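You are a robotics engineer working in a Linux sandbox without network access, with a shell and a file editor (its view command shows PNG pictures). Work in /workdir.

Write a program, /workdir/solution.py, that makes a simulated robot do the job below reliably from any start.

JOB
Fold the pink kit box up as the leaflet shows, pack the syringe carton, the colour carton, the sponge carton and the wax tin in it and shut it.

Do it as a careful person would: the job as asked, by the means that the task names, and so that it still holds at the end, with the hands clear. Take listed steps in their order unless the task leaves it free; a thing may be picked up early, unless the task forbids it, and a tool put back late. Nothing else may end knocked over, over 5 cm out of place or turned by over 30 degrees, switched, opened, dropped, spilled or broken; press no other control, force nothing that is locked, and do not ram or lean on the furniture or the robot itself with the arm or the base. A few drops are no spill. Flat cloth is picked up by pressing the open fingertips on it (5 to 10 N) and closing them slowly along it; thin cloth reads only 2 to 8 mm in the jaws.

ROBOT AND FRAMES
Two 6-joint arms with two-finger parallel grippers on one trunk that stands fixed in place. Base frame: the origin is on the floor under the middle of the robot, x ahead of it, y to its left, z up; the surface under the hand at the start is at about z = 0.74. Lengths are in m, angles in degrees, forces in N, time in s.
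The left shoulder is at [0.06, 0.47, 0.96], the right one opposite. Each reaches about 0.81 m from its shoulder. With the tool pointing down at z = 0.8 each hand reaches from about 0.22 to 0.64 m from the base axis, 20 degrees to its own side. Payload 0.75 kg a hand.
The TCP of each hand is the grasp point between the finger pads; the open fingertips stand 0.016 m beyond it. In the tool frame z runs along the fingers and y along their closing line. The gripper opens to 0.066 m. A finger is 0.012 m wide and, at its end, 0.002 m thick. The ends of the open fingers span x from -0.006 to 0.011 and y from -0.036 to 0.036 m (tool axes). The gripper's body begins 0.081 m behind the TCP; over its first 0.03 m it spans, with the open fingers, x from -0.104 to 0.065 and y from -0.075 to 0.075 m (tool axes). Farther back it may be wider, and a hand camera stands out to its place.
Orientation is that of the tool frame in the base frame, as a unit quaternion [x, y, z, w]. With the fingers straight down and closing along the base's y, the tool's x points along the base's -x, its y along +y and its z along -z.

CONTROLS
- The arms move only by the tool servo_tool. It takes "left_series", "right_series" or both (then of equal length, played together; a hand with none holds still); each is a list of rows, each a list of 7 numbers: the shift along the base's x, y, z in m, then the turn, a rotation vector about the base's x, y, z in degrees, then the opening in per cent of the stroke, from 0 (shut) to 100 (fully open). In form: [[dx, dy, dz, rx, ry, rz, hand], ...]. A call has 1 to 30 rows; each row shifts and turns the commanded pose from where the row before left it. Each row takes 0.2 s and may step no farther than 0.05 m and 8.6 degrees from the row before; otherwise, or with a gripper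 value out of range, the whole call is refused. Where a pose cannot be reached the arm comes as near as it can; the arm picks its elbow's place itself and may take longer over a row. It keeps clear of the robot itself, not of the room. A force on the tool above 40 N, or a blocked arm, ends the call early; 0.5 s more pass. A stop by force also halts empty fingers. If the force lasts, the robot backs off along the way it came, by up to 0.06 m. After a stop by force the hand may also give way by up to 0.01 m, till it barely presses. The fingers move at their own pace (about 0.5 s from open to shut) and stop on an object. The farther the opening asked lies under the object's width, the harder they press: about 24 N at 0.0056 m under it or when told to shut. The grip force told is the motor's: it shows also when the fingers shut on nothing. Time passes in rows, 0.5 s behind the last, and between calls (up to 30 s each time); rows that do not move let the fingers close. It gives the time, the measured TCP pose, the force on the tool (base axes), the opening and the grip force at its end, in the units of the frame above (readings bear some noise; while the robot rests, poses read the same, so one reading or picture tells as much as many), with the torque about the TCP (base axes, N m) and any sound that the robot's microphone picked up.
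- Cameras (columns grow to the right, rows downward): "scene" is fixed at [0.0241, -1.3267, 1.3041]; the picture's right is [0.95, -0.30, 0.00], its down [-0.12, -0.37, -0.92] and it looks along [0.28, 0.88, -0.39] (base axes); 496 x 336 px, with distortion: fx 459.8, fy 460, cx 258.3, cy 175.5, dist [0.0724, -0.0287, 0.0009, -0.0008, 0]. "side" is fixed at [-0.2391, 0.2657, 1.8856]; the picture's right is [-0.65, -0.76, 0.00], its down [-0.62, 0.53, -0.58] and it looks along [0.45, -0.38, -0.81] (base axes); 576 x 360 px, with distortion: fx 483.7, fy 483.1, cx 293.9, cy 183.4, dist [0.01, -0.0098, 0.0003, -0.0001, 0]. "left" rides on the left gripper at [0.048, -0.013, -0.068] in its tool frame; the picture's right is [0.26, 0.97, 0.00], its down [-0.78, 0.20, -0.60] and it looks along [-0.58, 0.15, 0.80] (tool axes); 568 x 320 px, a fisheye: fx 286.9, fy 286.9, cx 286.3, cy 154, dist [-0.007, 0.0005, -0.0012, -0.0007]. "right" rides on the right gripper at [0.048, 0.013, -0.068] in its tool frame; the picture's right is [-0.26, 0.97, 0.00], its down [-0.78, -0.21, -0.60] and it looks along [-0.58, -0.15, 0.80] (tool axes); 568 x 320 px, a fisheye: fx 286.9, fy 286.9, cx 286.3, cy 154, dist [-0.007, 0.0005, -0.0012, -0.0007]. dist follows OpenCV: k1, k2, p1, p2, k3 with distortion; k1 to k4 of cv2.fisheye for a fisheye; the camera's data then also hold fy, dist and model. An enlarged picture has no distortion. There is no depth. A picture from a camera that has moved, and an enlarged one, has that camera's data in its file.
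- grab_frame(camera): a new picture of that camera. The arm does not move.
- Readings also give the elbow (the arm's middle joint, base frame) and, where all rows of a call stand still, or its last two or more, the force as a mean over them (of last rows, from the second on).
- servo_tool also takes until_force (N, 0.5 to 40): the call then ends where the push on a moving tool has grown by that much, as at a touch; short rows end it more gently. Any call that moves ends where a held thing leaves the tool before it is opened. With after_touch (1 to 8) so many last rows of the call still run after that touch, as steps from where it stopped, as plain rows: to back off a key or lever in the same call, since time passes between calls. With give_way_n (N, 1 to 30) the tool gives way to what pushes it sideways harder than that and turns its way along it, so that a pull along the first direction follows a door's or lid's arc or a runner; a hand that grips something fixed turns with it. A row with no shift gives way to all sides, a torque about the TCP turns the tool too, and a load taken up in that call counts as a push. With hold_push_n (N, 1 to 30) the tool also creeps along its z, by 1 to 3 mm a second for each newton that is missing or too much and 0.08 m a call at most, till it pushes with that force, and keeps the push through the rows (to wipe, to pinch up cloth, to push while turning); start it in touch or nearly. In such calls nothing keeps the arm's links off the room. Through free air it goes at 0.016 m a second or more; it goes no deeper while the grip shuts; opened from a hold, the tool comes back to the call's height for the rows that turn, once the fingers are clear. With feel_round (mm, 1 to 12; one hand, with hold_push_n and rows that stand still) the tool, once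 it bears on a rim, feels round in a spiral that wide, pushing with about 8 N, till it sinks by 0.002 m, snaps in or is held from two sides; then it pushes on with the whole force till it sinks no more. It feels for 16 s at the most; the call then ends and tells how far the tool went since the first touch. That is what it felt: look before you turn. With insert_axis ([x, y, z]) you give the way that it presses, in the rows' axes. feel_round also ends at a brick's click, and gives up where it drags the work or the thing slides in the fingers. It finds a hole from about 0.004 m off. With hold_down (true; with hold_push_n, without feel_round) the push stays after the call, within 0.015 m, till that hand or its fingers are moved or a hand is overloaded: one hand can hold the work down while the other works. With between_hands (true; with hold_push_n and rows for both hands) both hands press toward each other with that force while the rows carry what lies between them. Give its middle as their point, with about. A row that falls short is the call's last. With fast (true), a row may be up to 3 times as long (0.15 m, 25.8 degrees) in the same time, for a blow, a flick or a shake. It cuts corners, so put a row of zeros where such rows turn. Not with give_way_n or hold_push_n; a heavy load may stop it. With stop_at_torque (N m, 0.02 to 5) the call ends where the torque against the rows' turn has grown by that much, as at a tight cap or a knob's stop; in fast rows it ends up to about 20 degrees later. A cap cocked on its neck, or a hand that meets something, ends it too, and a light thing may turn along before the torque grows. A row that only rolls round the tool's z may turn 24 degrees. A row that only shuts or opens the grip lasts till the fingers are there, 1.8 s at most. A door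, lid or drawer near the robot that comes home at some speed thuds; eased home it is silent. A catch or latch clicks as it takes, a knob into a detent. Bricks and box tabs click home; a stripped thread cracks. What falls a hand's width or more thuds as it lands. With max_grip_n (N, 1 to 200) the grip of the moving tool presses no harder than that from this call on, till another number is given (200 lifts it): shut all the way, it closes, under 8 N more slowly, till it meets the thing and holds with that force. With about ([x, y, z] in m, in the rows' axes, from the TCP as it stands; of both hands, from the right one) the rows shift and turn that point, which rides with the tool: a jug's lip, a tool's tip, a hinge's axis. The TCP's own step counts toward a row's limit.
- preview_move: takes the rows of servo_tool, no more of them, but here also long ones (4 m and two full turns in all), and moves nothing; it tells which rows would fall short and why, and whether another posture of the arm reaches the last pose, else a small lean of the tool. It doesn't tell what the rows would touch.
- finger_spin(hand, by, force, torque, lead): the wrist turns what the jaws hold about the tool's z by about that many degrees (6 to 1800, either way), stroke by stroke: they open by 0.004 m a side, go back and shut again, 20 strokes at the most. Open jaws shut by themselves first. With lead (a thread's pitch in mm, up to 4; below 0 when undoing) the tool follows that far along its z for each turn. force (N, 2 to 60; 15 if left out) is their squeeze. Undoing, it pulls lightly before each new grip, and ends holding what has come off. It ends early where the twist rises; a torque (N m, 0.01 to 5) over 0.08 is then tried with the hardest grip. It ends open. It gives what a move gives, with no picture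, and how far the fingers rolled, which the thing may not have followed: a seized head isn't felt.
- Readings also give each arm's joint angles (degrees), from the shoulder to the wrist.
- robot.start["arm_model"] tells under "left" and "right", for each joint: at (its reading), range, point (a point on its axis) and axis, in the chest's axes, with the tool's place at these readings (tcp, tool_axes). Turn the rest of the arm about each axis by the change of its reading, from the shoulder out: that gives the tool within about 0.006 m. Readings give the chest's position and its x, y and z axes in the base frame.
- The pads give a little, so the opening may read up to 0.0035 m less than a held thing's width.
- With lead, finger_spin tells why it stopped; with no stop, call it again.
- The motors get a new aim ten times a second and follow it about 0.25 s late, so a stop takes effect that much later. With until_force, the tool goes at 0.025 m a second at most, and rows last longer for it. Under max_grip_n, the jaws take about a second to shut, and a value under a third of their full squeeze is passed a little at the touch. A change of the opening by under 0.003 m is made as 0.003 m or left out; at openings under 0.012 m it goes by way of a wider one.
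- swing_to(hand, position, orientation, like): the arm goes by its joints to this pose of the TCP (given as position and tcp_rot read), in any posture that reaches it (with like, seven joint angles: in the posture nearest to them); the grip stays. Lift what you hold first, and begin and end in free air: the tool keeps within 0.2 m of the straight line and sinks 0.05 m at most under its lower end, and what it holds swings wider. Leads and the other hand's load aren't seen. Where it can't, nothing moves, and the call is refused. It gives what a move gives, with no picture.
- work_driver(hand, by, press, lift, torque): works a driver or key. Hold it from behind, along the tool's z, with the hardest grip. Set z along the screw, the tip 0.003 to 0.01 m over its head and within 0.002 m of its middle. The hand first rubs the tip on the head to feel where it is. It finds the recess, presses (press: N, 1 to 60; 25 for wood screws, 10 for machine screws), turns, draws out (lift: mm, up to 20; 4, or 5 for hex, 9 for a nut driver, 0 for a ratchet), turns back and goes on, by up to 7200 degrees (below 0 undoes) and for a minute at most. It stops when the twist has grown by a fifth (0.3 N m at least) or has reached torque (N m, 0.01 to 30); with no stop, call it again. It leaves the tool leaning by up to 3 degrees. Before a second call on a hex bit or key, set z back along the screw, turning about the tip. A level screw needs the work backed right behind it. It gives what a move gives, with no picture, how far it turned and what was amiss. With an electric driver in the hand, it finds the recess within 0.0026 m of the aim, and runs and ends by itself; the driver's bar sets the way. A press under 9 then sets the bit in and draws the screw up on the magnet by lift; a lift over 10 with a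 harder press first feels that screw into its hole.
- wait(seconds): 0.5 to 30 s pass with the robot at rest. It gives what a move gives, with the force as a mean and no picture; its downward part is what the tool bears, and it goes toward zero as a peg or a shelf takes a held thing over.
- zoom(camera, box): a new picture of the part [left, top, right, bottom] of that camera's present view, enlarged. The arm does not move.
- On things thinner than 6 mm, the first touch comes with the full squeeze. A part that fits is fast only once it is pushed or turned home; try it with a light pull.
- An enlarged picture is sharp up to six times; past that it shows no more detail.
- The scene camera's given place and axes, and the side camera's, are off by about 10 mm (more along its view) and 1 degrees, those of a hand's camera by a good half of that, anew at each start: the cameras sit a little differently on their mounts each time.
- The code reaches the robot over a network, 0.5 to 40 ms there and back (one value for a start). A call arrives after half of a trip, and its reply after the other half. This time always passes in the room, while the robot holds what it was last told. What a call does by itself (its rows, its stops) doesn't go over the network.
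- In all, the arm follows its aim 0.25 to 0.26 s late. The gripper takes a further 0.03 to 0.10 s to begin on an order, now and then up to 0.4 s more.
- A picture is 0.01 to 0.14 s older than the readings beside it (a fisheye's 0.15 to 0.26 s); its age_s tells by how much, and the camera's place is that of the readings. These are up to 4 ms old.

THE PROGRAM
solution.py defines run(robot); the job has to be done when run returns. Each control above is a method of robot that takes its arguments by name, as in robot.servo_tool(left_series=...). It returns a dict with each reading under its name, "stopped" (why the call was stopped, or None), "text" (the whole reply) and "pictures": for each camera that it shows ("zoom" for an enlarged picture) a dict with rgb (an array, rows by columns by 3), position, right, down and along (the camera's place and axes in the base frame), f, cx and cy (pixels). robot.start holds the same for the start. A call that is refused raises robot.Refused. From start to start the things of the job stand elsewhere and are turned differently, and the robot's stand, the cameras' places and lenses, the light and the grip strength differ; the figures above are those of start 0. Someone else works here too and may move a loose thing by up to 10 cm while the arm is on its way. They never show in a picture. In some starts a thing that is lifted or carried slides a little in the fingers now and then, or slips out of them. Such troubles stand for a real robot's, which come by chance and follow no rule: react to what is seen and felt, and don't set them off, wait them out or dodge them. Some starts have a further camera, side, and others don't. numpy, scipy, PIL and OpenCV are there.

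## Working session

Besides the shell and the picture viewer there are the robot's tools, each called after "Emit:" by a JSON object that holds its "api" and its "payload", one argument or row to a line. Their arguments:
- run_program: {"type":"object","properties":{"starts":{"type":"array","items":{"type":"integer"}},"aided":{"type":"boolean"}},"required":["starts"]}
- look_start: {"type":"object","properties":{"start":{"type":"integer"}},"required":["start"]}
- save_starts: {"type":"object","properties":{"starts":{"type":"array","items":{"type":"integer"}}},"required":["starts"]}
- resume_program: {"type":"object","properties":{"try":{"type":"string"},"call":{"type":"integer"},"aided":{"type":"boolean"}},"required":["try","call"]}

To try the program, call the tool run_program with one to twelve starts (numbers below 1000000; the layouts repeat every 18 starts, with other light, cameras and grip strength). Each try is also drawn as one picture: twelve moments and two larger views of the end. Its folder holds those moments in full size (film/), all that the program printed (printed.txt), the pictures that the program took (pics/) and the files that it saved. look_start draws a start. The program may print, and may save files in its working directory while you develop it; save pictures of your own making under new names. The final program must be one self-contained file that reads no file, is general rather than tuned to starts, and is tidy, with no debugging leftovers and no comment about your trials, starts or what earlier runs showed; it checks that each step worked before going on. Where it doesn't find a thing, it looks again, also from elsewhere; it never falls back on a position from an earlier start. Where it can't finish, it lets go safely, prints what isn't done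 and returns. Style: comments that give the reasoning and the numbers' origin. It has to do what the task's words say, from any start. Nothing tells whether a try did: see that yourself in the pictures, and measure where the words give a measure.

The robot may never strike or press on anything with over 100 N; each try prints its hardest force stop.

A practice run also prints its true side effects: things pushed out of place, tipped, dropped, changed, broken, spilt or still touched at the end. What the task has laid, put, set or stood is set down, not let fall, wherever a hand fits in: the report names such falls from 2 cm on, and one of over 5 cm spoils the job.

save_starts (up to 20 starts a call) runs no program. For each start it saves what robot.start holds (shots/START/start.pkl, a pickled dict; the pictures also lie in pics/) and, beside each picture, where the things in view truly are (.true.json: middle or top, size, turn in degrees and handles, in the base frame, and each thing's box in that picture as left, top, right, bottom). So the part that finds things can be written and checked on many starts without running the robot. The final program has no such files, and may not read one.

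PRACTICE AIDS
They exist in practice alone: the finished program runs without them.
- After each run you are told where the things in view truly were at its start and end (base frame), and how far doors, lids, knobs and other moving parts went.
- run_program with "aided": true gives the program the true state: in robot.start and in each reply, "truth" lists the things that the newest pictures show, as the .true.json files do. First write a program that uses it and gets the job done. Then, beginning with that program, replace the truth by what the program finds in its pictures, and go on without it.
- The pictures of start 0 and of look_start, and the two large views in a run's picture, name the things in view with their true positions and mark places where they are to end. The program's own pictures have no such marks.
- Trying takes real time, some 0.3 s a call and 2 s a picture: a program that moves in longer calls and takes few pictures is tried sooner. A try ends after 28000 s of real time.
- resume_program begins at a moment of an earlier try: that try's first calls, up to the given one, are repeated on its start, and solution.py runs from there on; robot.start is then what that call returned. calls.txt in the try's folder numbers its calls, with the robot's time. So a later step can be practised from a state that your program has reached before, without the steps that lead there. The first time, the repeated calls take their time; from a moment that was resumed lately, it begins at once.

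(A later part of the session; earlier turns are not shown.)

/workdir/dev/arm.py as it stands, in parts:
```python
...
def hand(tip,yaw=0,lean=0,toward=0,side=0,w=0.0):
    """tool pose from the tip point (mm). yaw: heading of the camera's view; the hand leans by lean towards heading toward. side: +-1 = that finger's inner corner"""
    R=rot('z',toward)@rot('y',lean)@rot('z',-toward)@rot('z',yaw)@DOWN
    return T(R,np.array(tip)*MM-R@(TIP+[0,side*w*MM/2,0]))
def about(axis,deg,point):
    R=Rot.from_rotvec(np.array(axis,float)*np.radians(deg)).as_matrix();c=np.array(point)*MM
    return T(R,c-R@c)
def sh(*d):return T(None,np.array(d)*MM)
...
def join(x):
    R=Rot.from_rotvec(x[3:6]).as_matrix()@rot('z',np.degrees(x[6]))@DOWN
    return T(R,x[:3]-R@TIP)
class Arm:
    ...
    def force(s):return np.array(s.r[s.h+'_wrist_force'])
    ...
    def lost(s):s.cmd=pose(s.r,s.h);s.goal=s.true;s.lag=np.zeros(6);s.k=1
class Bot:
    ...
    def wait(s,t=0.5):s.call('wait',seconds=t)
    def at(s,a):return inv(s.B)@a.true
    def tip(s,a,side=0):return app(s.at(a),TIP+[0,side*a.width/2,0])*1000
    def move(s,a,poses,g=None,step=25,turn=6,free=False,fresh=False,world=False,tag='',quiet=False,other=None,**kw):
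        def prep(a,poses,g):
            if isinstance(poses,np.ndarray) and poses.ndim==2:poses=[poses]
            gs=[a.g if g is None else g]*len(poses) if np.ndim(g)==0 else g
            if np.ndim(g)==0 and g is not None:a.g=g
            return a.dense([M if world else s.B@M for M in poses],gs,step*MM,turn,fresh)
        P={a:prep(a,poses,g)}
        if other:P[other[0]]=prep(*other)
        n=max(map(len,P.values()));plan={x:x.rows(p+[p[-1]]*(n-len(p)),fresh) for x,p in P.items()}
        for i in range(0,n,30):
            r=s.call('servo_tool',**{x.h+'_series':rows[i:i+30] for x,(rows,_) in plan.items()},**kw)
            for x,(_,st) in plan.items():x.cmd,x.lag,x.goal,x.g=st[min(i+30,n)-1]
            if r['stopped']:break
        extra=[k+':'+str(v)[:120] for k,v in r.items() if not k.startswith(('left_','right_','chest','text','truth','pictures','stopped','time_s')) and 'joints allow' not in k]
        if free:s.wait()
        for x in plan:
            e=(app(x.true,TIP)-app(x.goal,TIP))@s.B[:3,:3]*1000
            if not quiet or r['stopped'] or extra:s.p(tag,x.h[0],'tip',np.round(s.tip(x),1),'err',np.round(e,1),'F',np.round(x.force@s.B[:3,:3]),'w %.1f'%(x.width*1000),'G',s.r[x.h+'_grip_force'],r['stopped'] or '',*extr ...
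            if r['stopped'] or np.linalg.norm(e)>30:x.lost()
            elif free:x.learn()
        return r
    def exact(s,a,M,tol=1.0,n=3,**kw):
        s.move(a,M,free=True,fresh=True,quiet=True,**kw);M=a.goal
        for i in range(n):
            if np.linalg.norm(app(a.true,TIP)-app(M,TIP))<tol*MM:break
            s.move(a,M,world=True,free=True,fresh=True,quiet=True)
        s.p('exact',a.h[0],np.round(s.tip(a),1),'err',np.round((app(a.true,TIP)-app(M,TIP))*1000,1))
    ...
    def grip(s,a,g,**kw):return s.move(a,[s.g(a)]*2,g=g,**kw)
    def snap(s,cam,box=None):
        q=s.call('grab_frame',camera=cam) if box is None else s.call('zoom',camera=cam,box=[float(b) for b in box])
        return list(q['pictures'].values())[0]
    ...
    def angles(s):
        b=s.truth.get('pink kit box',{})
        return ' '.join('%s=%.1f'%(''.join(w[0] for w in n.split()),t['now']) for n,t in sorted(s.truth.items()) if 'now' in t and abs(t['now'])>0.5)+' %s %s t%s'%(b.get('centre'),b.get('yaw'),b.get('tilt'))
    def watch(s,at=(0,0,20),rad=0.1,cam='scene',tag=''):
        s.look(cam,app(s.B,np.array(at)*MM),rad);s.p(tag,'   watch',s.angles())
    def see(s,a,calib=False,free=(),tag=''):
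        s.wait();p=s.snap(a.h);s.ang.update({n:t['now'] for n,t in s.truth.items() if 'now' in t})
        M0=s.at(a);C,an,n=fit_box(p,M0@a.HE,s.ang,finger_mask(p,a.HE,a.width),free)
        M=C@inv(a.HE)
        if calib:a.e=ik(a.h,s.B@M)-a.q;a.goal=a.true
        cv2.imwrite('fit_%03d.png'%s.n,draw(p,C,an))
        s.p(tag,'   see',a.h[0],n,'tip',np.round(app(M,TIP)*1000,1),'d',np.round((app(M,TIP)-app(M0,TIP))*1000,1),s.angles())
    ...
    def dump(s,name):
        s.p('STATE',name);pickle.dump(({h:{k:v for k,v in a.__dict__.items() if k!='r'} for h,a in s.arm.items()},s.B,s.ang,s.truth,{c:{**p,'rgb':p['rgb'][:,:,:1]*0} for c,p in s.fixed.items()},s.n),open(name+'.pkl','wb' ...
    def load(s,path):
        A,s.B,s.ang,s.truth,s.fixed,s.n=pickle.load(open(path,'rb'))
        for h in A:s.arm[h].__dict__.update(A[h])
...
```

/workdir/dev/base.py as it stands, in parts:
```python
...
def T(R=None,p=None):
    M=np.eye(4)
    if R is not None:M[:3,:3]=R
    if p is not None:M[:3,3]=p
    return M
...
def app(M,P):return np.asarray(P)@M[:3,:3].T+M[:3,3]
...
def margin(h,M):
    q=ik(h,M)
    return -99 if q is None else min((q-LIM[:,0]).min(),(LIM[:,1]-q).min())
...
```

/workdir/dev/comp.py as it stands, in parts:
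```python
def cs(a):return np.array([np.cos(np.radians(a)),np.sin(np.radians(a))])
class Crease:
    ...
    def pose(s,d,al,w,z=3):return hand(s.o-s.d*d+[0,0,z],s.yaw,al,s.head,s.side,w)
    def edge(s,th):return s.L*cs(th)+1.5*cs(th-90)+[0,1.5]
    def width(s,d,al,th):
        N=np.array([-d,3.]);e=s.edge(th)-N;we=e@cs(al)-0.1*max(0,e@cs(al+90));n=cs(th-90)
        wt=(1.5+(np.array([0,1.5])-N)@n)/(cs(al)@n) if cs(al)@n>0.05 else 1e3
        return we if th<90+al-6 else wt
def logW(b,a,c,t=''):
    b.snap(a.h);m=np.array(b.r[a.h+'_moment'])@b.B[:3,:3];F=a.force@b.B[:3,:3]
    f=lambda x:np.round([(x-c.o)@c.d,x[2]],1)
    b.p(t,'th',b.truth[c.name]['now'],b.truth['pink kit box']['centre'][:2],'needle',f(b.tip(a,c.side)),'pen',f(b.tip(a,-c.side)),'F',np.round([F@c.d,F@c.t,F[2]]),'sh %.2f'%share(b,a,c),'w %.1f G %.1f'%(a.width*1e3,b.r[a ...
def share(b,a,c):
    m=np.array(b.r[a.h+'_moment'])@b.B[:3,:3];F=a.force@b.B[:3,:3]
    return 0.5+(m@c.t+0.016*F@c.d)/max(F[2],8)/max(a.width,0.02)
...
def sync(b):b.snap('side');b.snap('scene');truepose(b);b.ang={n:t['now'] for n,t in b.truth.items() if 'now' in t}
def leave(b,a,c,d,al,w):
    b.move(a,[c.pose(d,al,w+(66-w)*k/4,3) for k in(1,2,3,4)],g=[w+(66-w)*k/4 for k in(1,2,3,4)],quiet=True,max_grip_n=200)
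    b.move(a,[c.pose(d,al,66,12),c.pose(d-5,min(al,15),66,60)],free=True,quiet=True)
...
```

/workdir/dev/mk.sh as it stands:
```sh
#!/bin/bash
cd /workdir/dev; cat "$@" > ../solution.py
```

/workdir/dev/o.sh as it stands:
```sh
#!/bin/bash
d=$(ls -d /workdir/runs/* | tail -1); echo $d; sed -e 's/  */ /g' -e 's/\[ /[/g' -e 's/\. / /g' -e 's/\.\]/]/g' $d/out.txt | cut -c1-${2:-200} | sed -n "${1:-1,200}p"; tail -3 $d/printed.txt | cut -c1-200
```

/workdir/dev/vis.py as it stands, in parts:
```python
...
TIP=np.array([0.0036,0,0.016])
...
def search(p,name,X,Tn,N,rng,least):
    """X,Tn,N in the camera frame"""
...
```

Emit:
{"api": "resume_program", "payload": {
  "try": "022_start4",
  "call": 13,
  "aided": true
}}

```text
start 4: the program ran to its end; ended at 134 s after 74 calls; force stops 1, the hardest at 40 N; side effects: none; picture: runs/024_start4/film.png
truly, at the start (base frame, m): pink kit box middle [0.4, -0.085, 0.741], turned 175.0 degrees; syringe carton middle [0.437, 0.173, 0.749], turned -162.0 degrees; pink kit box inside top [0.4, -0.087, 0.743], turned 175.0 degrees; colour carton middle [0.324, 0.275, 0.749], turned -94.0 degrees; sponge carton middle [0.541, 0.097, 0.749], turned -90.0 degrees; wax tin middle [0.625, 0.196, 0.749], turned 97.0 degrees; pink kit box right side middle [0.285, -0.075, 0.741], turned to 0.0 degrees (shut 90.0, open 0.0); pink kit box right back ear middle [0.277, -0.174, 0.741], turned to 0.0 degrees (shut 90.0, open 0.0); pink kit box back wall middle [0.391, -0.185, 0.741], turned to -0.0 degrees (shut 90.0, open 0.0); pink kit box front wall middle [0.409, 0.014, 0.741], turned to -0.0 degrees (shut 90.0, open 0.0); pink kit box right front ear middle [0.295, 0.027, 0.741], turned to -0.0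 degrees (shut 90.0, open 0.0); pink kit box wall top middle [0.412, 0.041, 0.741], turned to -0.0 degrees (shut 90.0, open 0.0); pink kit box left side middle [0.515, -0.096, 0.741], turned to 0.0 degrees (shut 90.0, open 0.0); pink kit box inner wall middle [0.414, 0.068, 0.741], turned to 0.0 degrees (shut 90.0, open 0.0); pink kit box right lid wing middle [0.278, -0.274, 0.741], turned to 0.0 degrees (shut 90.0, open 0.0); pink kit box lid middle [0.383, -0.28, 0.741], turned to 0.0 degrees (shut 90.0, open 0.0)
truly, at the end (base frame, m): pink kit box middle [0.408, -0.073, 0.741], turned 176.0 degrees; syringe carton middle [0.437, 0.173, 0.749], turned -162.0 degrees; pink kit box inside top [0.408, -0.075, 0.743], turned 176.0 degrees; colour carton middle [0.324, 0.275, 0.749], turned -94.0 degrees; sponge carton middle [0.544, 0.098, 0.749], turned -90.0 degrees; wax tin middle [0.625, 0.196, 0.749], turned 97.0 degrees; pink kit box right side middle [0.298, -0.066, 0.756], turned to 37.3 degrees (shut 90.0, open 0.0); pink kit box right back ear middle [0.291, -0.165, 0.756], turned to 0.1 degrees (shut 90.0, open 0.0); pink kit box right front ear middle [0.304, 0.036, 0.756], turned to 0.0 degrees (shut 90.0, open 0.0); pink kit box back wall middle [0.401, -0.173, 0.741], turned to 0.0 degrees (shut 90.0, open 0.0); pink kit box right lid wing middle [0.29, -0.264, 0.742], turned to 0.0 degrees (shut 90.0, open 0.0); pink kit box front wall middle [0.414, 0.027, 0.742], turned to 0.1 degrees (shut 90.0, open 0.0); pink kit box wall top middle [0.416, 0.054, 0.742], turned to -0.0 degrees (shut 90.0, open 0.0); pink kit box lid middle [0.395, -0.268, 0.741], turned to -0.0 degrees (shut 90.0, open 0.0); pink kit box inner wall middle [0.418, 0.08, 0.742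], turned to -0.0 degrees (shut 90.0, open 0.0); pink kit box left side middle [0.523, -0.081, 0.742], turned to 0.0 degrees (shut 90.0, open 0.0)
truly, parts that move: pink kit box right side turns from 90 (shut) to 0 (open) degrees: 0 at the start, 0 to 80.8 on the way, 37.3 at the end; pink kit box right back ear turns from 90 (shut) to 0 (open) degrees: 0 at the start, 0 to 0.1 on the way, 0.1 at the end; pink kit box back wall turns from 90 (shut) to 0 (open) degrees: -0 at the start, -0 to 0.2 on the way, 0 at the end; pink kit box front wall turns from 90 (shut) to 0 (open) degrees: -0 at the start, -0 to 0.2 on the way, 0.1 at the end; pink kit box right front ear turns from 90 (shut) to 0 (open) degrees: -0 at the start, -0 to -0 on the way, 0 at the end; pink kit box wall top turns from 90 (shut) to 0 (open) degrees: -0 at the start, -0 to -0 on the way, -0 at the end; pink kit box left side turns from 90 (shut) to 0 (open) degrees: 0 at the start, 0 to 0 on the way, 0 at the end; pink kit box inner wall turns from 90 (shut) to 0 (open) degrees: 0 at the start, 0 to 0 on the way, -0 at the end
```

```bash
cd /workdir/dev; ./o.sh
```

```text
/workdir/runs/024_start4
17 see r 201 tip [-110.5 -31.3 37.7] d [0 -0.8 -0 ] [0.4, -0.085, 0.741] 175.0 t0
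21 exact r [-110.1 -30.8 5.6] err [0.1 -0.8 0.1]
23 press th -0.0 [0.4, -0.085] needle [-15.1 2.7] pen [50.7 -0.1] F [5 11 25] sh -0.02 w 65.9 G 0.5 
25 level th 0.0 [0.4, -0.085] needle [-15.5 2.7] pen [49.9 0.1] F [5 9 19] sh 1.04 w 65.5 G 0.1 
27 level th 0.0 [0.401, -0.085] needle [-16.1 2.9] pen [49.7 -0.2] F [3 7 22] sh -0.08 w 65.9 G 0.1 
29 level th 0.0 [0.401, -0.084] needle [-16.3 2.8] pen [49.2 0.1] F [7 9 22] sh 1.07 w 65.5 G 0.0 
31 level th 0.0 [0.402, -0.084] needle [-16.8 2.8] pen [49 0.1] F [2 8 21] sh -0.06 w 65.9 G 0.1 
33 level th 0.0 [0.402, -0.084] needle [-17.2 2.9] pen [47.9 0.5] F [6 8 22] sh 1.02 w 65.1 G 0.0 
35 level th 0.0 [0.403, -0.084] needle [-17.8 2.9] pen [48 0.1] F [1 6 22] sh -0.02 w 65.9 G 0.1 
37 grip th 0.2 [0.401, -0.082] needle [-14.4 2.8] pen [45.8 0.3] F [6 7 19] sh 1.08 w 60.3 G 8.9 
39 top th 31.2 [0.402, -0.081] needle [-14.5 3 ] pen [39.1 24.3] F [4 10 25] sh 1.01 w 57.7 G 8.5 
41 open th 9.4 [0.403, -0.081] needle [-15.5 3.2] pen [43.1 27.2] F [6 10 28] sh 0.89 w 63.3 G 0.0 
45 rs=9.4 [0.404, -0.082, 0.742] 174.0 t0
45 STATE s1
45 stage2 d 15.0 al -1.0
51 exact r [-110.3 -30.2 7 ] err [-0.7 -0.1 -0.4]
53 press th 9.4 [0.406, -0.08] needle [-16.3 2.6] pen [48.7 1.1] F [7 9 24] sh 1.04 w 65.1 G 0.2 
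55 15/59/30 th 31.0 [0.406, -0.079] needle [-16.6 2.8] pen [40 17.6] F [5 10 24] sh 1.07 w 58.5 G 7.4 
56 r tip [-99.5 -24.4 19.4] err [-1.7 5.6 0.6] F [1 0 6] w 48.8 G 0.0 stopped in row 10 (right hand): the force on the tool passed its limit at 40 N (the readings are from after the stop); the command
57 38/54/60 th 26.9 [0.416, -0.079] needle [-10.8 3.8] pen [26.7 35 ] F [-1 -0 6] sh 0.57 w 48.8 G 0.0 stopped in row 10 (right hand): the force on the tool passed its limit at 40 N (the readings are 
58 r tip [-94.9 -24.8 16.4] err [-3.7 5.2 -0.2] F [4 -3 27] w 37.0 G 0.1 stops so far:1, the hardest at 40 N
59 45/41/90 th 26.9 [0.415, -0.079] needle [-9.9 3.5] pen [16.5 29.3] F [-4 3 27] sh 0.66 w 37.0 G 0.1 
60 r tip [-89.3 -23.9 7.8] err [-5.8 6.1 -1.1] F [3 -6 31] w 12.2 G 0.0 stops so far:1, the hardest at 40 N
61 45/19/120 th 26.9 [0.412, -0.079] needle [-6.7 3.5] pen [2.1 12 ] F [-3 6 31] sh 0.39 w 12.2 G 0.0 
62 r tip [-86.9 -24 4.3] err [-7.3 6 -0.7] F [5 -5 29] w 2.2 G 0.1 stops so far:1, the hardest at 40 N
63 45/9/147 th 26.9 [0.411, -0.079] needle [-5.5 3.5] pen [-3.9 5 ] F [-5 5 29] sh -0.12 w 2.2 G 0.1 
65 r tip [-136.7 -24.8 28.5] err [-27.1 5.2 -26 ] F [1 1 -1] w 65.9 G 0.0 stops so far:1, the hardest at 40 N
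67 rs=25.0 [0.4, -0.079, 0.742] 175.0 t0
67 STATE s2
67 stage2 d 19.5 al 0.0
69 r tip [-106.6 -30.9 40.5] err [-1.5 -0.9 0.5] F [-1 -1 -1] w 65.9 G 0.0 stops so far:1, the hardest at 40 N
71 r tip [-103.3 -29 9.7] err [1.8 1 1.7] F [-1 -0 1] w 65.9 G 0.0 stops so far:1, the hardest at 40 N
73 r tip [-105.6 -29.8 8.6] err [-0.5 0.2 0.6] F [-0 -1 0] w 65.9 G 0.0 stops so far:1, the hardest at 40 N
73 exact r [-105.6 -29.8 8.6] err [-0.5 0.3 0.6]
74 r tip [-104.2 -27.1 2.6] err [0.9 2.9 0.6] F [-5 -8 24] w 65.1 G 0.0 stops so far:1, the hardest at 40 N
75 press th 25.0 [0.402, -0.076] needle [-20 2.9] pen [45.1 2.4] F [5 8 24] sh 1.00 w 65.1 G 0.0 
76 r tip [-96.5 -25 11.4] err [2.2 5 0.4] F [-5 -10 24] w 53.6 G 4.0 stops so far:1, the hardest at 40 N
77 19/56/52 th 52.7 [0.403, -0.073] needle [-20.6 3 ] pen [30.3 19.7] F [5 10 24] sh 0.95 w 53.6 G 4.0 
78 r tip [-90.7 -25.3 18.8] err [-1.1 4.7 1.2] F [-0 1 4] w 42.5 G 0.0 stopped in row 11 (right hand): the held thing left the tool; the commanded pose is now the measured one stops so far:1, the hard
79 42/47/85 th 80.7 [0.406, -0.073] needle [-16.3 4.3] pen [14.6 33.4] F [0 -1 4] sh 0.82 w 42.5 G 0.0 stopped in row 11 (right hand): the held thing left the tool; the commanded pose is now the measu
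80 r tip [-90 -25.8 18.9] err [-9.1 4.2 8.1] F [-2 -8 31] w 40.0 G 11.5 stops so far:1, the hardest at 40 N
81 45/25/118 th 65.3 [0.417, -0.075] needle [-15.8 4.8] pen [12.5 33 ] F [2 8 31] sh 0.70 w 40.0 G 11.5 
82 r tip [-87.7 -20.7 18.6] err [-12 9.3 13.1] F [-6 -7 34] w 40.0 G 12.7 stops so far:1, the hardest at 40 N
83 45/10/151 th 65.6 [0.42, -0.07] needle [-18 4.4] pen [10.2 32.8] F [6 7 34] sh 0.65 w 40.0 G 12.7 
85 r tip [-120.1 -30 39.4] err [-15 -0 -15.6] F [0 0 -2] w 65.9 G 0.2 stops so far:1, the hardest at 40 N
87 rs=37.3 [0.408, -0.073, 0.741] 176.0 t0
87 STATE s3
```

```bash
cd /workdir/dev
cat > fork.py <<'EOF'
def fpose(c,p,phi,along=0):
    """tip centre at p=(out,up) mm; tool axis rising at phi from outward"""
    M=hand(c.o+c.d*p[0]+[0,0,p[1]],c.yaw,phi-90,c.head)
    if along:
        n=c.d*cs(phi-90)[0]+[0,0,cs(phi-90)[1]];M=about(n,along,app(M,TIP)*1000)@M
    return M
def logF(b,a,c,t=''):
    b.snap('side');b.snap(a.h);x=b.tip(a);k=b.truth['pink kit box']
    b.p(t,'th',b.truth[c.name]['now'],k['centre'],k['yaw'],'t',k.get('tilt'),'tip',np.round([(x-c.o)@c.d,x[2]],1),'F',np.round(a.force@b.B[:3,:3]),'w %.1f G %.1f'%(a.width*1e3,b.r[a.h+'_grip_force']),b.r['stopped'] or '')
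H0=np.array([0,1.5])
def fork_in(b,a,c,th0,D=24,w=22):
    phi=float(np.clip(th0+15,50,max(90,th0)));phi=min(phi,max(th0,75));m=phi-th0
    p=H0+(c.L-D/2)*cs(th0)-D/2*cs(m)[0]*cs(phi)
    b.move(a,fpose(c,p+(D+30)*cs(phi),phi),g=w,free=True,quiet=True);b.see(a,True)
    b.exact(a,fpose(c,p+(D+5)*cs(phi),phi),1.5)
    b.move(a,fpose(c,p,phi),step=8,quiet=True);logF(b,a,c,'in')
    b.move(a,[fpose(c,p+(H0+(c.L-D+1)*cs(phi)-p)*k/3,phi) for k in(1,2,3,3,3)],g=[w*0.6,w*0.3,3,0,0],quiet=True);logF(b,a,c,'shut')
    return phi
def fork_turn(b,a,c,s,p0,p1,tag='turn'):
    b.move(a,[fpose(c,H0+s*cs(p),p) for p in np.linspace(p0,p1,int(abs(p1-p0)/5)+2)[1:]],quiet=True);logF(b,a,c,tag+' %d'%p1)
EOF
cat > e17.py <<'EOF'
def main(b):
    b.load('/workdir/runs/024_start4/s3.pkl');R,L=b.R,b.L
    c=Crease('right side',46.7,-30,90);D=24;s=c.L-D+1
    p=fork_in(b,R,c,b.ang[c.name],D)
    for q in(90,120,140):fork_turn(b,R,c,s,p,q);p=q
    b.watch((-70,-30,40),0.16,'side');b.watch((-70,-30,40),0.16);b.dump('s1')
    for t in(2,20,30,90):
        for k in range(int(np.ceil(t/30))):b.wait(min(t,30))
        logF(b,R,c,'held %d'%t)
        fork_turn(b,R,c,s,140,80);b.grip(R,20,quiet=True);logF(b,R,c,'free');b.wait(10);logF(b,R,c,'free')
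        b.grip(R,0,quiet=True);fork_turn(b,R,c,s,80,140)
EOF
./mk.sh base.py vis.py arm.py comp.py fork.py e17.py; tail -2 ../runs/024_start4/calls.txt
cat > t9.py <<'EOF'
exec(open('/workdir/solution.py').read())
for bx,by in((0.33,-0.1),(0.42,-0.1),(0.42,-0.2)):
  B=T(None,[bx,by,0.74]);print(bx,by)
  for n,Lp,at,yaws in(('right side',46.7,-30,(90,-90)),('left side',46.7,-50,(90,-90)),('right lid wing',39,-205,(90,-90)),('left lid wing',39,-205,(90,-90)),('lid flap',37.5,0,(0,180))):
    for yaw in yaws:
        c=Crease(n,Lp,at,yaw);print('  ',n,yaw,[int(margin('right',B@fpose(c,H0+22*cs(p),p))) for p in(45,55,70,90,120,135,145)])
EOF
python3 t9.py
```

```text
86 134.3 s grab_frame
87 134.3 s grab_frame
0.33 -0.1
   right side 90 [37, 41, 45, 43, 30, 20, 13]
   right side -90 [37, 37, 8, 22, 31, 21, 14]
   left side 90 [-99, 0, 16, 29, 36, 34, 29]
   left side -90 [-99, 1, 17, 30, 1, 34, 30]
   right lid wing 90 [20, 20, 24, 35, 43, 32, 25]
   right lid wing -90 [19, 19, 23, 34, 43, 33, 25]
   left lid wing 90 [9, 18, 30, 42, 44, 37, 35]
   left lid wing -90 [10, 19, 30, 43, 27, 36, 34]
   lid flap 0 [41, 41, 40, 44, 42, 33, 26]
   lid flap 180 [41, 39, 26, 16, 43, 33, 26]
0.42 -0.1
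   right side 90 [35, 39, 41, 37, 20, 8, -1]
   right side -90 [36, 28, -2, 33, 21, 9, 0]
   left side 90 [-99, -99, -99, 16, 29, 28, 25]
   left side -90 [-99, -99, -99, 17, 8, 25, 25]
   right lid wing 90 [26, 28, 36, 50, 34, 23, 15]
   right lid wing -90 [25, 27, -1, 50, 34, 23, 15]
   left lid wing 90 [-99, -99, 15, 31, 41, 38, 33]
   left lid wing -90 [-99, -9, 15, 31, 1, 38, 34]
   lid flap 0 [34, 39, 44, 44, 34, 25, 18]
   lid flap 180 [35, 40, 17, 11, 35, 26, 19]
0.42 -0.2
   right side 90 [39, 41, 47, 46, 30, 19, 11]
   right side -90 [37, 40, -3, 43, 30, 19, 11]
   left side 90 [-99, -99, 9, 26, 37, 35, 31]
   left side -90 [-99, -99, 9, 27, 5, 35, 31]
   right lid wing 90 [12, 16, 26, 42, 37, 26, 18]
   right lid wing -90 [11, 15, 10, 41, 37, 26, 18]
   left lid wing 90 [-99, 2, 19, 34, 44, 16, 12]
   left lid wing -90 [-99, 3, 20, 34, -4, 13, 10]
   lid flap 0 [31, 37, 43, 46, 39, 31, 25]
   lid flap 180 [32, 37, 28, -4, 40, 32, 25]
```

Emit:
{"api": "resume_program", "payload": {
  "try": "024_start4",
  "call": 87,
  "aided": true
}}

```text
start 4: the program ran to its end; ended at 377 s after 95 calls; force stops 1, the hardest at 40 N; side effects: none; picture: runs/025_start4/film.png
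truly, at the start (base frame, m): pink kit box middle [0.4, -0.085, 0.741], turned 175.0 degrees; syringe carton middle [0.437, 0.173, 0.749], turned -162.0 degrees; pink kit box inside top [0.4, -0.087, 0.743], turned 175.0 degrees; colour carton middle [0.324, 0.275, 0.749], turned -94.0 degrees; sponge carton middle [0.541, 0.097, 0.749], turned -90.0 degrees; wax tin middle [0.625, 0.196, 0.749], turned 97.0 degrees; pink kit box right side middle [0.285, -0.075, 0.741], turned to 0.0 degrees (shut 90.0, open 0.0); pink kit box right back ear middle [0.277, -0.174, 0.741], turned to 0.0 degrees (shut 90.0, open 0.0); pink kit box back wall middle [0.391, -0.185, 0.741], turned to -0.0 degrees (shut 90.0, open 0.0); pink kit box front wall middle [0.409, 0.014, 0.741], turned to -0.0 degrees (shut 90.0, open 0.0); pink kit box right front ear middle [0.295, 0.027, 0.741], turned to -0.0 degrees (shut 90.0, open 0.0); pink kit box wall top middle [0.412, 0.041, 0.741], turned to -0.0 degrees (shut 90.0, open 0.0); pink kit box left side middle [0.515, -0.096, 0.741], turned to 0.0 degrees (shut 90.0, open 0.0); pink kit box inner wall middle [0.414, 0.068, 0.741], turned to 0.0 degrees (shut 90.0, open 0.0); pink kit box right lid wing middle [0.278, -0.274, 0.741], turned to 0.0 degrees (shut 90.0, open 0.0); pink kit box lid middle [0.383, -0.28, 0.741], turned to 0.0 degrees (shut 90.0, open 0.0)
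truly, at the end (base frame, m): pink kit box middle [0.405, -0.073, 0.742], turned 176.0 degrees; syringe carton middle [0.437, 0.173, 0.749], turned -162.0 degrees; pink kit box inside top [0.405, -0.075, 0.743], turned 176.0 degrees; colour carton middle [0.324, 0.275, 0.749], turned -94.0 degrees; sponge carton middle [0.544, 0.098, 0.749], turned -90.0 degrees; wax tin middle [0.625, 0.196, 0.749], turned 97.0 degrees; pink kit box right side middle [0.294, -0.066, 0.755], turned to 35.1 degrees (shut 90.0, open 0.0); pink kit box right back ear middle [0.288, -0.166, 0.755], turned to 0.1 degrees (shut 90.0, open 0.0); pink kit box back wall middle [0.399, -0.173, 0.742], turned to -0.0 degrees (shut 90.0, open 0.0); pink kit box right front ear middle [0.301, 0.036, 0.755], turned to 0.0 degrees (shut 90.0, open 0.0); pink kit box front wall middle [0.411, 0.027, 0.742], turned to 0.1 degrees (shut 90.0, open 0.0); pink kit box wall top middle [0.413, 0.054, 0.742], turned to 0.0 degrees (shut 90.0, open 0.0); pink kit box right lid wing middle [0.288, -0.264, 0.742], turned to 0.0 degrees (shut 90.0, open 0.0); pink kit box lid middle [0.393, -0.268, 0.741], turned to -0.0 degrees (shut 90.0, open 0.0); pink kit box left side middle [0.52, -0.08, 0.742], turned to 0.0 degrees (shut 90.0, open 0.0); pink kit box left back ear middle [0.514, -0.18, 0.742], turned to 0.0 degrees (shut 90.0, open 0.0)
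truly, parts that move: pink kit box right side turns from 90 (shut) to 0 (open) degrees: 0 at the start, 0 to 80.8 on the way, 35.1 at the end; pink kit box right back ear turns from 90 (shut) to 0 (open) degrees: 0 at the start, 0 to 0.1 on the way, 0.1 at the end; pink kit box back wall turns from 90 (shut) to 0 (open) degrees: -0 at the start, -0 to 0.2 on the way, -0 at the end; pink kit box front wall turns from 90 (shut) to 0 (open) degrees: -0 at the start, -0 to 0.2 on the way, 0.1 at the end; pink kit box right front ear turns from 90 (shut) to 0 (open) degrees: -0 at the start, -0 to -0 on the way, 0 at the end; pink kit box wall top turns from 90 (shut) to 0 (open) degrees: -0 at the start, -0 to -0 on the way, 0 at the end; pink kit box left side turns from 90 (shut) to 0 (open) degrees: 0 at the start, 0 to 0 on the way, 0 at the end; pink kit box inner wall turns from 90 (shut) to 0 (open) degrees: 0 at the start, 0 to 0 on the way, 0 at the end
```

```bash
cd /workdir/dev; sed -i 's/ stops so far.*//' $(ls -d /workdir/runs/* | tail -1)/out.txt; ./o.sh
```

```text
/workdir/runs/025_start4
89 r tip [-136.3 -30.5 54.2] err [8.8 -0.5 -1.9] F [-0 -0 1] w 21.5 G 0.0 right hand out of reach, approached as far as the arm can:row 6 (row 6: the arm would meet the robot's body; short by 0.006 m 
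91 see r 152 tip [-136.6 -31.3 51.5] d [-0.2 -0.5 -2.4] rs=37.3 [0.408, -0.073, 0.741] 176.0 t0
93 r tip [-133.3 -30.7 47.1] err [-3.4 -0.7 10.8] F [-1 -4 8] w 21.5 G 0.0 right hand out of reach, approached as far as the arm can:row 2 (row 2: the arm would meet the robot's body; short by 0.01 m 
95 r tip [-132.7 -29 47.5] err [-2.8 1 11.2] F [-1 -3 8] w 21.5 G 0.0 right hand out of reach, approached as far as the arm can:row 2 (row 2: the arm would meet the robot's body; short by 0.007 m and 
97 r tip [-132.7 -29 47.5] err [-2.8 1 11.2] F [-0 -3 10] w 21.5 G 0.1 right hand out of reach, approached as far as the arm can:row 2 (row 2: the arm would meet the robot's body; short by 0.007 m and
99 r tip [-132.6 -28.9 47.5] err [-2.8 1.1 11.2] F [-0 -2 8] w 21.5 G 0.0 right hand out of reach, approached as far as the arm can:row 2 (row 2: the arm would meet the robot's body; short by 0.006 m 
99 exact r [-132.6 -28.9 47.5] err [-2.7 1.2 11.2]
100 r tip [-132.7 -29 47.5] err [-20.5 1 34.1] F [-0 -2 8] w 21.5 G 0.0 right hand out of reach, approached as far as the arm can:row 1 (row 1: the arm would meet the robot's body; short by 0.015 m an
102 in th 37.3 [0.408, -0.073, 0.741] 176.0 t 0 tip [41.1 47.5] F [-0 -2 8] w 21.5 G 0.0 
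103 r tip [-132.7 -29 47.4] err [-26.6 1 27.1] F [0 -2 7] w 17.8 G 0.1 right hand out of reach, approached as far as the arm can:row 1 (row 1: the arm would meet the robot's body; short by 0.025 m and
105 shut th 37.3 [0.408, -0.073, 0.741] 176.0 t 0 tip [41.1 47.4] F [0 -2 7] w 17.8 G 0.1 
106 r tip [-132.8 -29.1 47.2] err [-41.2 0.9 22 ] F [-0 -2 7] w 0.0 G 23.8 right hand out of reach, approached as far as the arm can:row 1 (row 1: the arm would meet the robot's body; short by 0.024 m
108 turn 90 th 37.3 [0.408, -0.073, 0.741] 176.0 t 0 tip [41.2 47.2] F [-0 -2 7] w 0.0 G 23.8 
109 r tip [-83.6 -36.5 10.7] err [-3.8 -6.5 -11.3] F [-2 -2 0] w 0.0 G 23.8 
111 turn 120 th 37.3 [0.408, -0.073, 0.741] 176.0 t 0 tip [-8 10.7] F [-2 -2 0] w 0.0 G 23.8 
112 r tip [-77.2 -35.1 5.2] err [-3.8 -5.1 -11.5] F [-3 -3 1] w 0.0 G 23.3 
114 turn 140 th 37.3 [0.408, -0.073, 0.741] 176.0 t 0 tip [-14.4 5.2] F [-3 -3 1] w 0.0 G 23.3 
115 watch rs=37.3 [0.408, -0.073, 0.741] 176.0 t0
116 watch rs=37.3 [0.408, -0.073, 0.741] 176.0 t0
116 STATE s1
119 held 2 th 37.3 [0.408, -0.073, 0.741] 176.0 t 0 tip [-14.6 5.6] F [-2 -2 1] w 0.0 G 23.3 
120 r tip [-99.3 -34.9 16.5] err [-3.6 -4.9 -8.4] F [1 2 -1] w 0.0 G 23.2 
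122 turn 80 th 37.3 [0.408, -0.073, 0.742] 176.0 t 0 tip [7.7 16.5] F [1 2 -1] w 0.0 G 23.2 
123 r tip [-99.3 -35.9 16.7] err [-3.5 -5.9 -8.2] F [1 0 -0] w 20.0 G 0.1 
125 free th 35.3 [0.405, -0.073, 0.742] 176.0 t 0 tip [7.7 16.7] F [1 0 -0] w 20.0 G 0.1 
128 free th 35.3 [0.405, -0.073, 0.742] 176.0 t 0 tip [7.9 17.9] F [0 1 -1] w 20.0 G 0.0 
129 r tip [-99.4 -35.6 18 ] err [-3.7 -5.6 -6.9] F [0 -0 -0] w 0.0 G 22.8 
130 r tip [-77.2 -37 4.8] err [-3.7 -7 -12 ] F [-4 -3 1] w 0.0 G 23.3 
132 turn 140 th 35.3 [0.405, -0.073, 0.742] 176.0 t 0 tip [-14.4 4.8] F [-4 -3 1] w 0.0 G 23.3 
135 held 20 th 35.3 [0.405, -0.073, 0.742] 176.0 t 0 tip [-15.7 5 ] F [-2 -1 1] w 0.0 G 23.0 
136 r tip [-98.8 -35.5 16.3] err [-3.1 -5.5 -8.5] F [1 2 -0] w 0.0 G 23.6 
138 turn 80 th 35.3 [0.405, -0.073, 0.742] 176.0 t 0 tip [7.2 16.3] F [1 2 -0] w 0.0 G 23.6 
139 r tip [-98.3 -35.4 16.3] err [-2.6 -5.4 -8.5] F [1 3 -2] w 20.0 G 0.0 
141 free th 35.3 [0.405, -0.073, 0.742] 176.0 t 0 tip [6.7 16.3] F [1 3 -2] w 20.0 G 0.0 
144 free th 35.3 [0.405, -0.073, 0.742] 176.0 t 0 tip [6.9 17.5] F [1 1 0] w 20.0 G 0.1 
145 r tip [-98.2 -35.3 17.6] err [-2.5 -5.3 -7.3] F [1 2 -2] w 0.0 G 23.9 
146 r tip [-76.2 -36.7 5 ] err [-2.7 -6.7 -11.7] F [-3 -3 1] w 0.0 G 24.0 
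148 turn 140 th 35.3 [0.405, -0.073, 0.742] 176.0 t 0 tip [-15.4 5 ] F [-3 -3 1] w 0.0 G 24.0 
151 held 30 th 35.3 [0.405, -0.073, 0.742] 176.0 t 0 tip [-15.7 3.4] F [1 0 -0] w 0.0 G 23.3 
152 r tip [-99.3 -35 15.9] err [-3.5 -5 -9 ] F [2 2 -2] w 0.0 G 22.9 
154 turn 80 th 35.3 [0.405, -0.073, 0.742] 176.0 t 0 tip [7.7 15.9] F [2 2 -2] w 0.0 G 22.9 
155 r tip [-97.9 -35.6 15.6] err [-2.2 -5.6 -9.3] F [1 2 -1] w 20.0 G 0.0 
157 free th 35.1 [0.405, -0.073, 0.742] 176.0 t 0 tip [6.3 15.6] F [1 2 -1] w 20.0 G 0.0 
160 free th 35.1 [0.405, -0.073, 0.742] 176.0 t 0 tip [7 16.5] F [0 1 -1] w 20.0 G 0.1 
161 r tip [-100 -36.4 16.5] err [-4.3 -6.4 -8.3] F [1 1 -1] w 0.0 G 23.0 
162 r tip [-75.9 -36.7 4.3] err [-2.5 -6.7 -12.4] F [-3 -2 1] w 0.0 G 23.4 
164 turn 140 th 35.1 [0.405, -0.073, 0.742] 176.0 t 0 tip [-15.7 4.3] F [-3 -2 1] w 0.0 G 23.4 
169 held 90 th 35.1 [0.405, -0.073, 0.742] 176.0 t 0 tip [-17.1 2.5] F [-1 0 0] w 0.0 G 23.7 
170 r tip [-97.9 -34.5 16.6] err [-2.2 -4.5 -8.2] F [1 3 -1] w 0.0 G 23.6 
172 turn 80 th 35.1 [0.405, -0.073, 0.742] 176.0 t 0 tip [6.3 16.6] F [1 3 -1] w 0.0 G 23.6 
173 r tip [-97.5 -34.8 16.6] err [-1.8 -4.8 -8.2] F [1 2 -2] w 20.0 G 0.1 
175 free th 35.1 [0.405, -0.073, 0.742] 176.0 t 0 tip [5.9 16.6] F [1 2 -2] w 20.0 G 0.1 
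178 free th 35.1 [0.405, -0.073, 0.742] 176.0 t 0 tip [6.5 17.6] F [-0 2 0] w 20.0 G 0.1 
179 r tip [-97.9 -35.1 17.8] err [-2.1 -5.1 -7.1] F [1 2 -1] w 0.0 G 24.0 
180 r tip [-76 -36.8 5.5] err [-2.6 -6.8 -11.2] F [-3 -3 1] w 0.0 G 23.7 
182 turn 140 th 35.1 [0.405, -0.073, 0.742] 176.0 t 0 tip [-15.6 5.5] F [-3 -3 1] w 0.0 G 23.7 
```

```bash
cd /workdir/dev; cat > e18.py <<'EOF'
import re
def main(b):
    b.B=np.eye(4);first=True
    for h,sg in(('right',-1),):
      a=b.arm[h];C=a.cmd
      for yaw in(90,0,180,-90):
        for lean in(0,15,30,45):
            res=[]
            for y in(-0.15,-0.05,0.05,0.15,0.25,0.35,0.45):
                M=hand((420,sg*y*1000,750),yaw,lean,180)
                w=Rot.from_matrix(M[:3,:3]@C[:3,:3].T).as_rotvec(degrees=True)
                if yaw==180:w=w*np.sign(w[2]) if w[2]<0 and False else w
                rows=[[*map(float,M[:3,3]-C[:3,3]),*map(float,w),50]]+[[-0.01,0,0,0,0,0,50]]*29
                r=b.robot.preview_move(**{h+'_series':rows})
                t=r['text']
                if first:b.p(list(r.keys()),t[:700]);first=False
                m=re.search(r'row (\d+): the arm would meet',t);m2=re.search(r'row (\d+)',t)
                res.append(str(430-10*int(m.group(1))) if m else '?'+m2.group(1) if m2 else '-')
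            b.p(h,yaw,lean,' '.join(res))
EOF
./mk.sh base.py vis.py arm.py e18.py
```

```text
(no output)
```

Emit:
{"api": "run_program", "payload": {
  "starts": [4]
}}

```text
start 4: the program ran to its end; ended at 4 s after 112 calls; force stops 0; side effects: none; picture: runs/026_start4/film.png
truly, at the start (base frame, m): pink kit box middle [0.4, -0.085, 0.741], turned 175.0 degrees; syringe carton middle [0.437, 0.173, 0.749], turned -162.0 degrees; pink kit box inside top [0.4, -0.087, 0.743], turned 175.0 degrees; colour carton middle [0.324, 0.275, 0.749], turned -94.0 degrees; sponge carton middle [0.541, 0.097, 0.749], turned -90.0 degrees; wax tin middle [0.625, 0.196, 0.749], turned 97.0 degrees; pink kit box right side middle [0.285, -0.075, 0.741], turned to 0.0 degrees (shut 90.0, open 0.0); pink kit box right back ear middle [0.277, -0.174, 0.741], turned to 0.0 degrees (shut 90.0, open 0.0); pink kit box back wall middle [0.391, -0.185, 0.741], turned to -0.0 degrees (shut 90.0, open 0.0); pink kit box front wall middle [0.409, 0.014, 0.741], turned to -0.0 degrees (shut 90.0, open 0.0); pink kit box right front ear middle [0.295, 0.027, 0.741], turned to -0.0 degrees (shut 90.0, open 0.0); pink kit box wall top middle [0.412, 0.041, 0.741], turned to -0.0 degrees (shut 90.0, open 0.0); pink kit box left side middle [0.515, -0.096, 0.741], turned to 0.0 degrees (shut 90.0, open 0.0); pink kit box inner wall middle [0.414, 0.068, 0.741], turned to 0.0 degrees (shut 90.0, open 0.0); pink kit box right lid wing middle [0.278, -0.274, 0.741], turned to 0.0 degrees (shut 90.0, open 0.0); pink kit box lid middle [0.383, -0.28, 0.741], turned to 0.0 degrees (shut 90.0, open 0.0)
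truly, at the end (base frame, m): pink kit box middle [0.4, -0.085, 0.741], turned 175.0 degrees; syringe carton middle [0.437, 0.173, 0.749], turned -162.0 degrees; pink kit box inside top [0.4, -0.087, 0.743], turned 175.0 degrees; colour carton middle [0.324, 0.275, 0.749], turned -94.0 degrees; sponge carton middle [0.541, 0.097, 0.749], turned -90.0 degrees; wax tin middle [0.625, 0.196, 0.749], turned 97.0 degrees; pink kit box right side middle [0.285, -0.075, 0.741], turned to 0.0 degrees (shut 90.0, open 0.0); pink kit box right back ear middle [0.277, -0.174, 0.741], turned to 0.0 degrees (shut 90.0, open 0.0); pink kit box back wall middle [0.391, -0.185, 0.741], turned to -0.0 degrees (shut 90.0, open 0.0); pink kit box front wall middle [0.409, 0.014, 0.741], turned to -0.0 degrees (shut 90.0, open 0.0); pink kit box right front ear middle [0.295, 0.027, 0.741], turned to -0.0 degrees (shut 90.0, open 0.0); pink kit box wall top middle [0.412, 0.041, 0.741], turned to -0.0 degrees (shut 90.0, open 0.0); pink kit box left side middle [0.515, -0.096, 0.741], turned to 0.0 degrees (shut 90.0, open 0.0); pink kit box inner wall middle [0.414, 0.068, 0.741], turned to 0.0 degrees (shut 90.0, open 0.0); pink kit box lid middle [0.383, -0.28, 0.741], turned to 0.0 degrees (shut 90.0, open 0.0); pink kit box right lid wing middle [0.278, -0.274, 0.741], turned to 0.0 degrees (shut 90.0, open 0.0)
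truly, parts that move: pink kit box right side turns from 90 (shut) to 0 (open) degrees: 0 at the start, 0 to 0 on the way, 0 at the end; pink kit box right back ear turns from 90 (shut) to 0 (open) degrees: 0 at the start, 0 to 0 on the way, 0 at the end; pink kit box back wall turns from 90 (shut) to 0 (open) degrees: -0 at the start, -0 to -0 on the way, -0 at the end; pink kit box front wall turns from 90 (shut) to 0 (open) degrees: -0 at the start, -0 to -0 on the way, -0 at the end; pink kit box right front ear turns from 90 (shut) to 0 (open) degrees: -0 at the start, -0 to -0 on the way, -0 at the end; pink kit box wall top turns from 90 (shut) to 0 (open) degrees: -0 at the start, -0 to -0 on the way, -0 at the end; pink kit box left side turns from 90 (shut) to 0 (open) degrees: 0 at the start, 0 to 0 on the way, 0 at the end; pink kit box inner wall turns from 90 (shut) to 0 (open) degrees: 0 at the start, 0 to 0 on the way, 0 at the end
```

```bash
cd /workdir/dev; ./o.sh 1,40 900
```

```text
/workdir/runs/026_start4
0 ['stopped', 'text', 'right hand would fall short', 'pictures'] right hand would fall short: row 1, 2, 3, 4, 5, 6, 7, 8, 9, 10, 11, 12, 13, 14, 15, 16, 17, 18, 19, 20, 21, 22, 23, 24, 25, 26, 27, 28, 29, 30 (row 1: joint 2 at its end (1 is at the shoulder); short by 0.163 m and 44.0 degrees; no clear posture reaches the last pose from here)
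0 right 90 0 ?1 ?1 230 230 230 230 230
0 right 90 15 ?1 ?1 270 260 260 260 270
0 right 90 30 ?1 290 290 290 290 290 290
0 right 90 45 ?1 300 300 300 300 300 310
0 right 0 0 ?1 ?1 190 190 190 190 220
0 right 0 15 ?1 250 250 250 250 250 ?17
0 right 0 30 ?1 270 270 270 270 270 ?1
0 right 0 45 ?1 280 280 280 280 ?7 ?1
0 right 180 0 ?1 ?1 200 200 200 200 270
0 right 180 15 ?1 ?1 220 220 220 230 310
0 right 180 30 ?1 340 340 340 340 340 340
0 right 180 45 ?1 350 350 350 350 350 350
0 right -90 0 ?1 ?1 230 230 230 230 240
0 right -90 15 ?1 270 270 270 ?16 ?16 270
0 right -90 30 ?1 ?7 ?2 ?1 ?1 ?1 ?1
0 right -90 45 ?1 ?1 ?1 ?1 ?1 ?1 ?1
```

```bash
cd /workdir/dev
python3 - <<'EOF'
s=open('comp.py').read()
s=s[:s.index('def leave')]+'''
def plan(c,th0,end,amax=45):
    al=-2.6 if th0<4 else float(np.clip(th0-52,-1,20))
    d=max(x for x in np.arange(5,42,0.5) if c.width(x,al,th0)<61.2)
    N=np.array([-d,3.]);h=(c.edge(th0)-N)@cs(al+90);path=[(al,c.width(d,al,th0),th0)]
    if th0<4:amax=27
    for th in np.arange(th0+1,end+0.1):
        e=c.edge(th)-N;st=np.degrees(np.arctan2(e[1],e[0])-np.arcsin(min(1,h/np.linalg.norm(e))))
        if st>amax and th-amax<48:break
        al=min(amax,max(al,st,th-65),al+1)
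        if e@cs(al)+0.1*(e@cs(al+90))<4:break
        path.append((al,c.width(d,al,th),th))
    return d,np.array(path)
def thin(path,n):return path[np.round(np.linspace(0,len(path)-1,n)).astype(int)]
def compass(b,a,c,th0,end=170,wait=5,P=15,G=20,parts=1):
    d,path=plan(c,th0,end);al,w0,_=path[0];flat=th0<4
    if flat:al=-3.1;P=20
    hold=dict(hold_push_n=P,hold_down=True,quiet=True)
    b.p('compass',c.name,th0,'d',d,'to',np.round(path[-1]))
    b.move(a,c.pose(d,al,66,25+c.L*cs(th0)[1]),g=66,free=True,quiet=True,max_grip_n=200);b.see(a,flat)
    b.exact(a,c.pose(d,al,66,7),1.5)
    b.move(a,[c.pose(d,al,66,3)]*5,**hold);logW(b,a,c,'press')
    if flat:
        for i in range(6):
            if share(b,a,c)>0.4:break
            al+=0.5;b.move(a,[c.pose(d,al,66,3)]*3,**hold);logW(b,a,c,'level')
        b.move(a,[c.pose(d,al,66-k,3) for k in(1,2,3,4,5,5,5)],g=30,max_grip_n=10,**hold);logW(b,a,c,'grip')
        go=thin(path,18);b.move(a,[c.pose(d,x+al+2.6,w,3) for x,w,_ in go],**hold);logW(b,a,c,'top')
    else:
        go=np.r_[[(al,66+(w0-66)*k/3,th0) for k in(1,2)],thin(path,min(28,len(path)//3+2))]
        for part in np.array_split(go,parts):
            b.move(a,[c.pose(d,x,w,3) for x,w,_ in part],g=[max(0,w-3) for _,w,_ in part],max_grip_n=G,step=99,turn=8,**hold);logW(b,a,c,'%.0f/%.0f/%.0f'%tuple(part[-1]))
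    while wait>0:b.wait(min(wait,30));wait-=30;logW(b,a,c,'held')
    k=max(0,np.searchsorted(path[:,2],0.45*path[-1,2]-5)-1);back=thin(path[k:][::-1],10);ws=np.minimum(66,back[:,1]+np.linspace(0,8,10))
    b.move(a,[c.pose(d,x,w,3) for x,w in zip(back[:,0],ws)],g=list(ws),max_grip_n=200,step=99,turn=8,hold_push_n=10,quiet=True);logW(b,a,c,'back')
    G0=b.at(a);a.lost();b.move(a,[sh(0,0,10)@G0,sh(0,0,30)@G0,c.pose(d,0,66,70)],g=[ws[-1],66,66],free=True,quiet=True)
    sync(b);b.p(b.angles())
'''
open('comp.py','w').write(s)
s=open('arm.py').read()
s=s.replace("and 'joints allow' not in k]","and 'joints allow' not in k and 'stops so far' not in k]\n        if any('out of reach' in x for x in extra):s.p(tag,extra);raise RuntimeError('reach')")
s=s.replace("r['stopped'] or '',*extra)","(r['stopped'] or '')[:70],*extra)")
open('arm.py','w').write(s)
EOF
sed -i "s/b.r\['stopped'\] or '')/(b.r['stopped'] or '')[:20])/" comp.py
cat > e19.py <<'EOF'
def main(b):
    b.load('/workdir/runs/022_start4/s1.pkl');R,L=b.R,b.L
    for n,Lp,at in(('right side',46.7,-30),('left side',46.7,-30)):
        c=Crease(n,Lp,at,90)
        for i in range(4):
            compass(b,R,c,b.ang.get(n,0),wait=5 if i<2 else 30)
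        b.dump(n[0])
EOF
./mk.sh base.py vis.py arm.py comp.py e19.py
python3 - <<'EOF'
exec(open('/workdir/solution.py').read())
for L in(46.7,39):
  c=Crease('right side',L,0,90)
  for t in(0,6,10,15,20,25,30,35,45,60,80):d,p=plan(c,t,175);print(L,t,d,np.round(p[0]),np.round(p[-1]))
EOF
```

```text
46.7 0 14.0 [-3. 61.  0.] [27. 58. 38.]
46.7 6 14.5 [-1. 61.  6.] [44. 54. 64.]
46.7 10 15.5 [-1. 61. 10.] [44. 52. 69.]
46.7 15 16.5 [-1. 61. 15.] [45. 50. 76.]
46.7 20 18.0 [-1. 61. 20.] [45. 48. 83.]
46.7 25 20.0 [-1. 61. 25.] [ 45.  10. 151.]
46.7 30 22.5 [-1. 61. 30.] [ 45.  11. 153.]
46.7 35 25.0 [-1. 61. 35.] [ 45.  11. 155.]
46.7 45 30.5 [-1. 61. 45.] [ 45.  12. 160.]
46.7 60 34.5 [ 8. 61. 60.] [ 45.  11. 163.]
46.7 80 41.5 [20. 61. 80.] [ 45.  10. 169.]
39 0 22.0 [-3. 61.  0.] [27. 56. 45.]
39 6 22.5 [-1. 61.  6.] [45. 49. 76.]
39 10 23.0 [-1. 61. 10.] [44. 47. 81.]
39 15 24.0 [-1. 61. 15.] [45. 44. 89.]
39 20 25.0 [-1. 61. 20.] [ 45.  10. 158.]
39 25 26.5 [-1. 61. 25.] [ 45.  10. 160.]
39 30 28.5 [-1. 61. 30.] [ 45.  10. 162.]
39 35 30.5 [-1. 61. 35.] [ 45.  10. 164.]
39 45 35.5 [-1. 61. 45.] [ 45.   8. 169.]
39 60 38.5 [ 8. 61. 60.] [ 45.   7. 172.]
39 80 41.5 [20. 58. 80.] [ 45.   5. 175.]
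```

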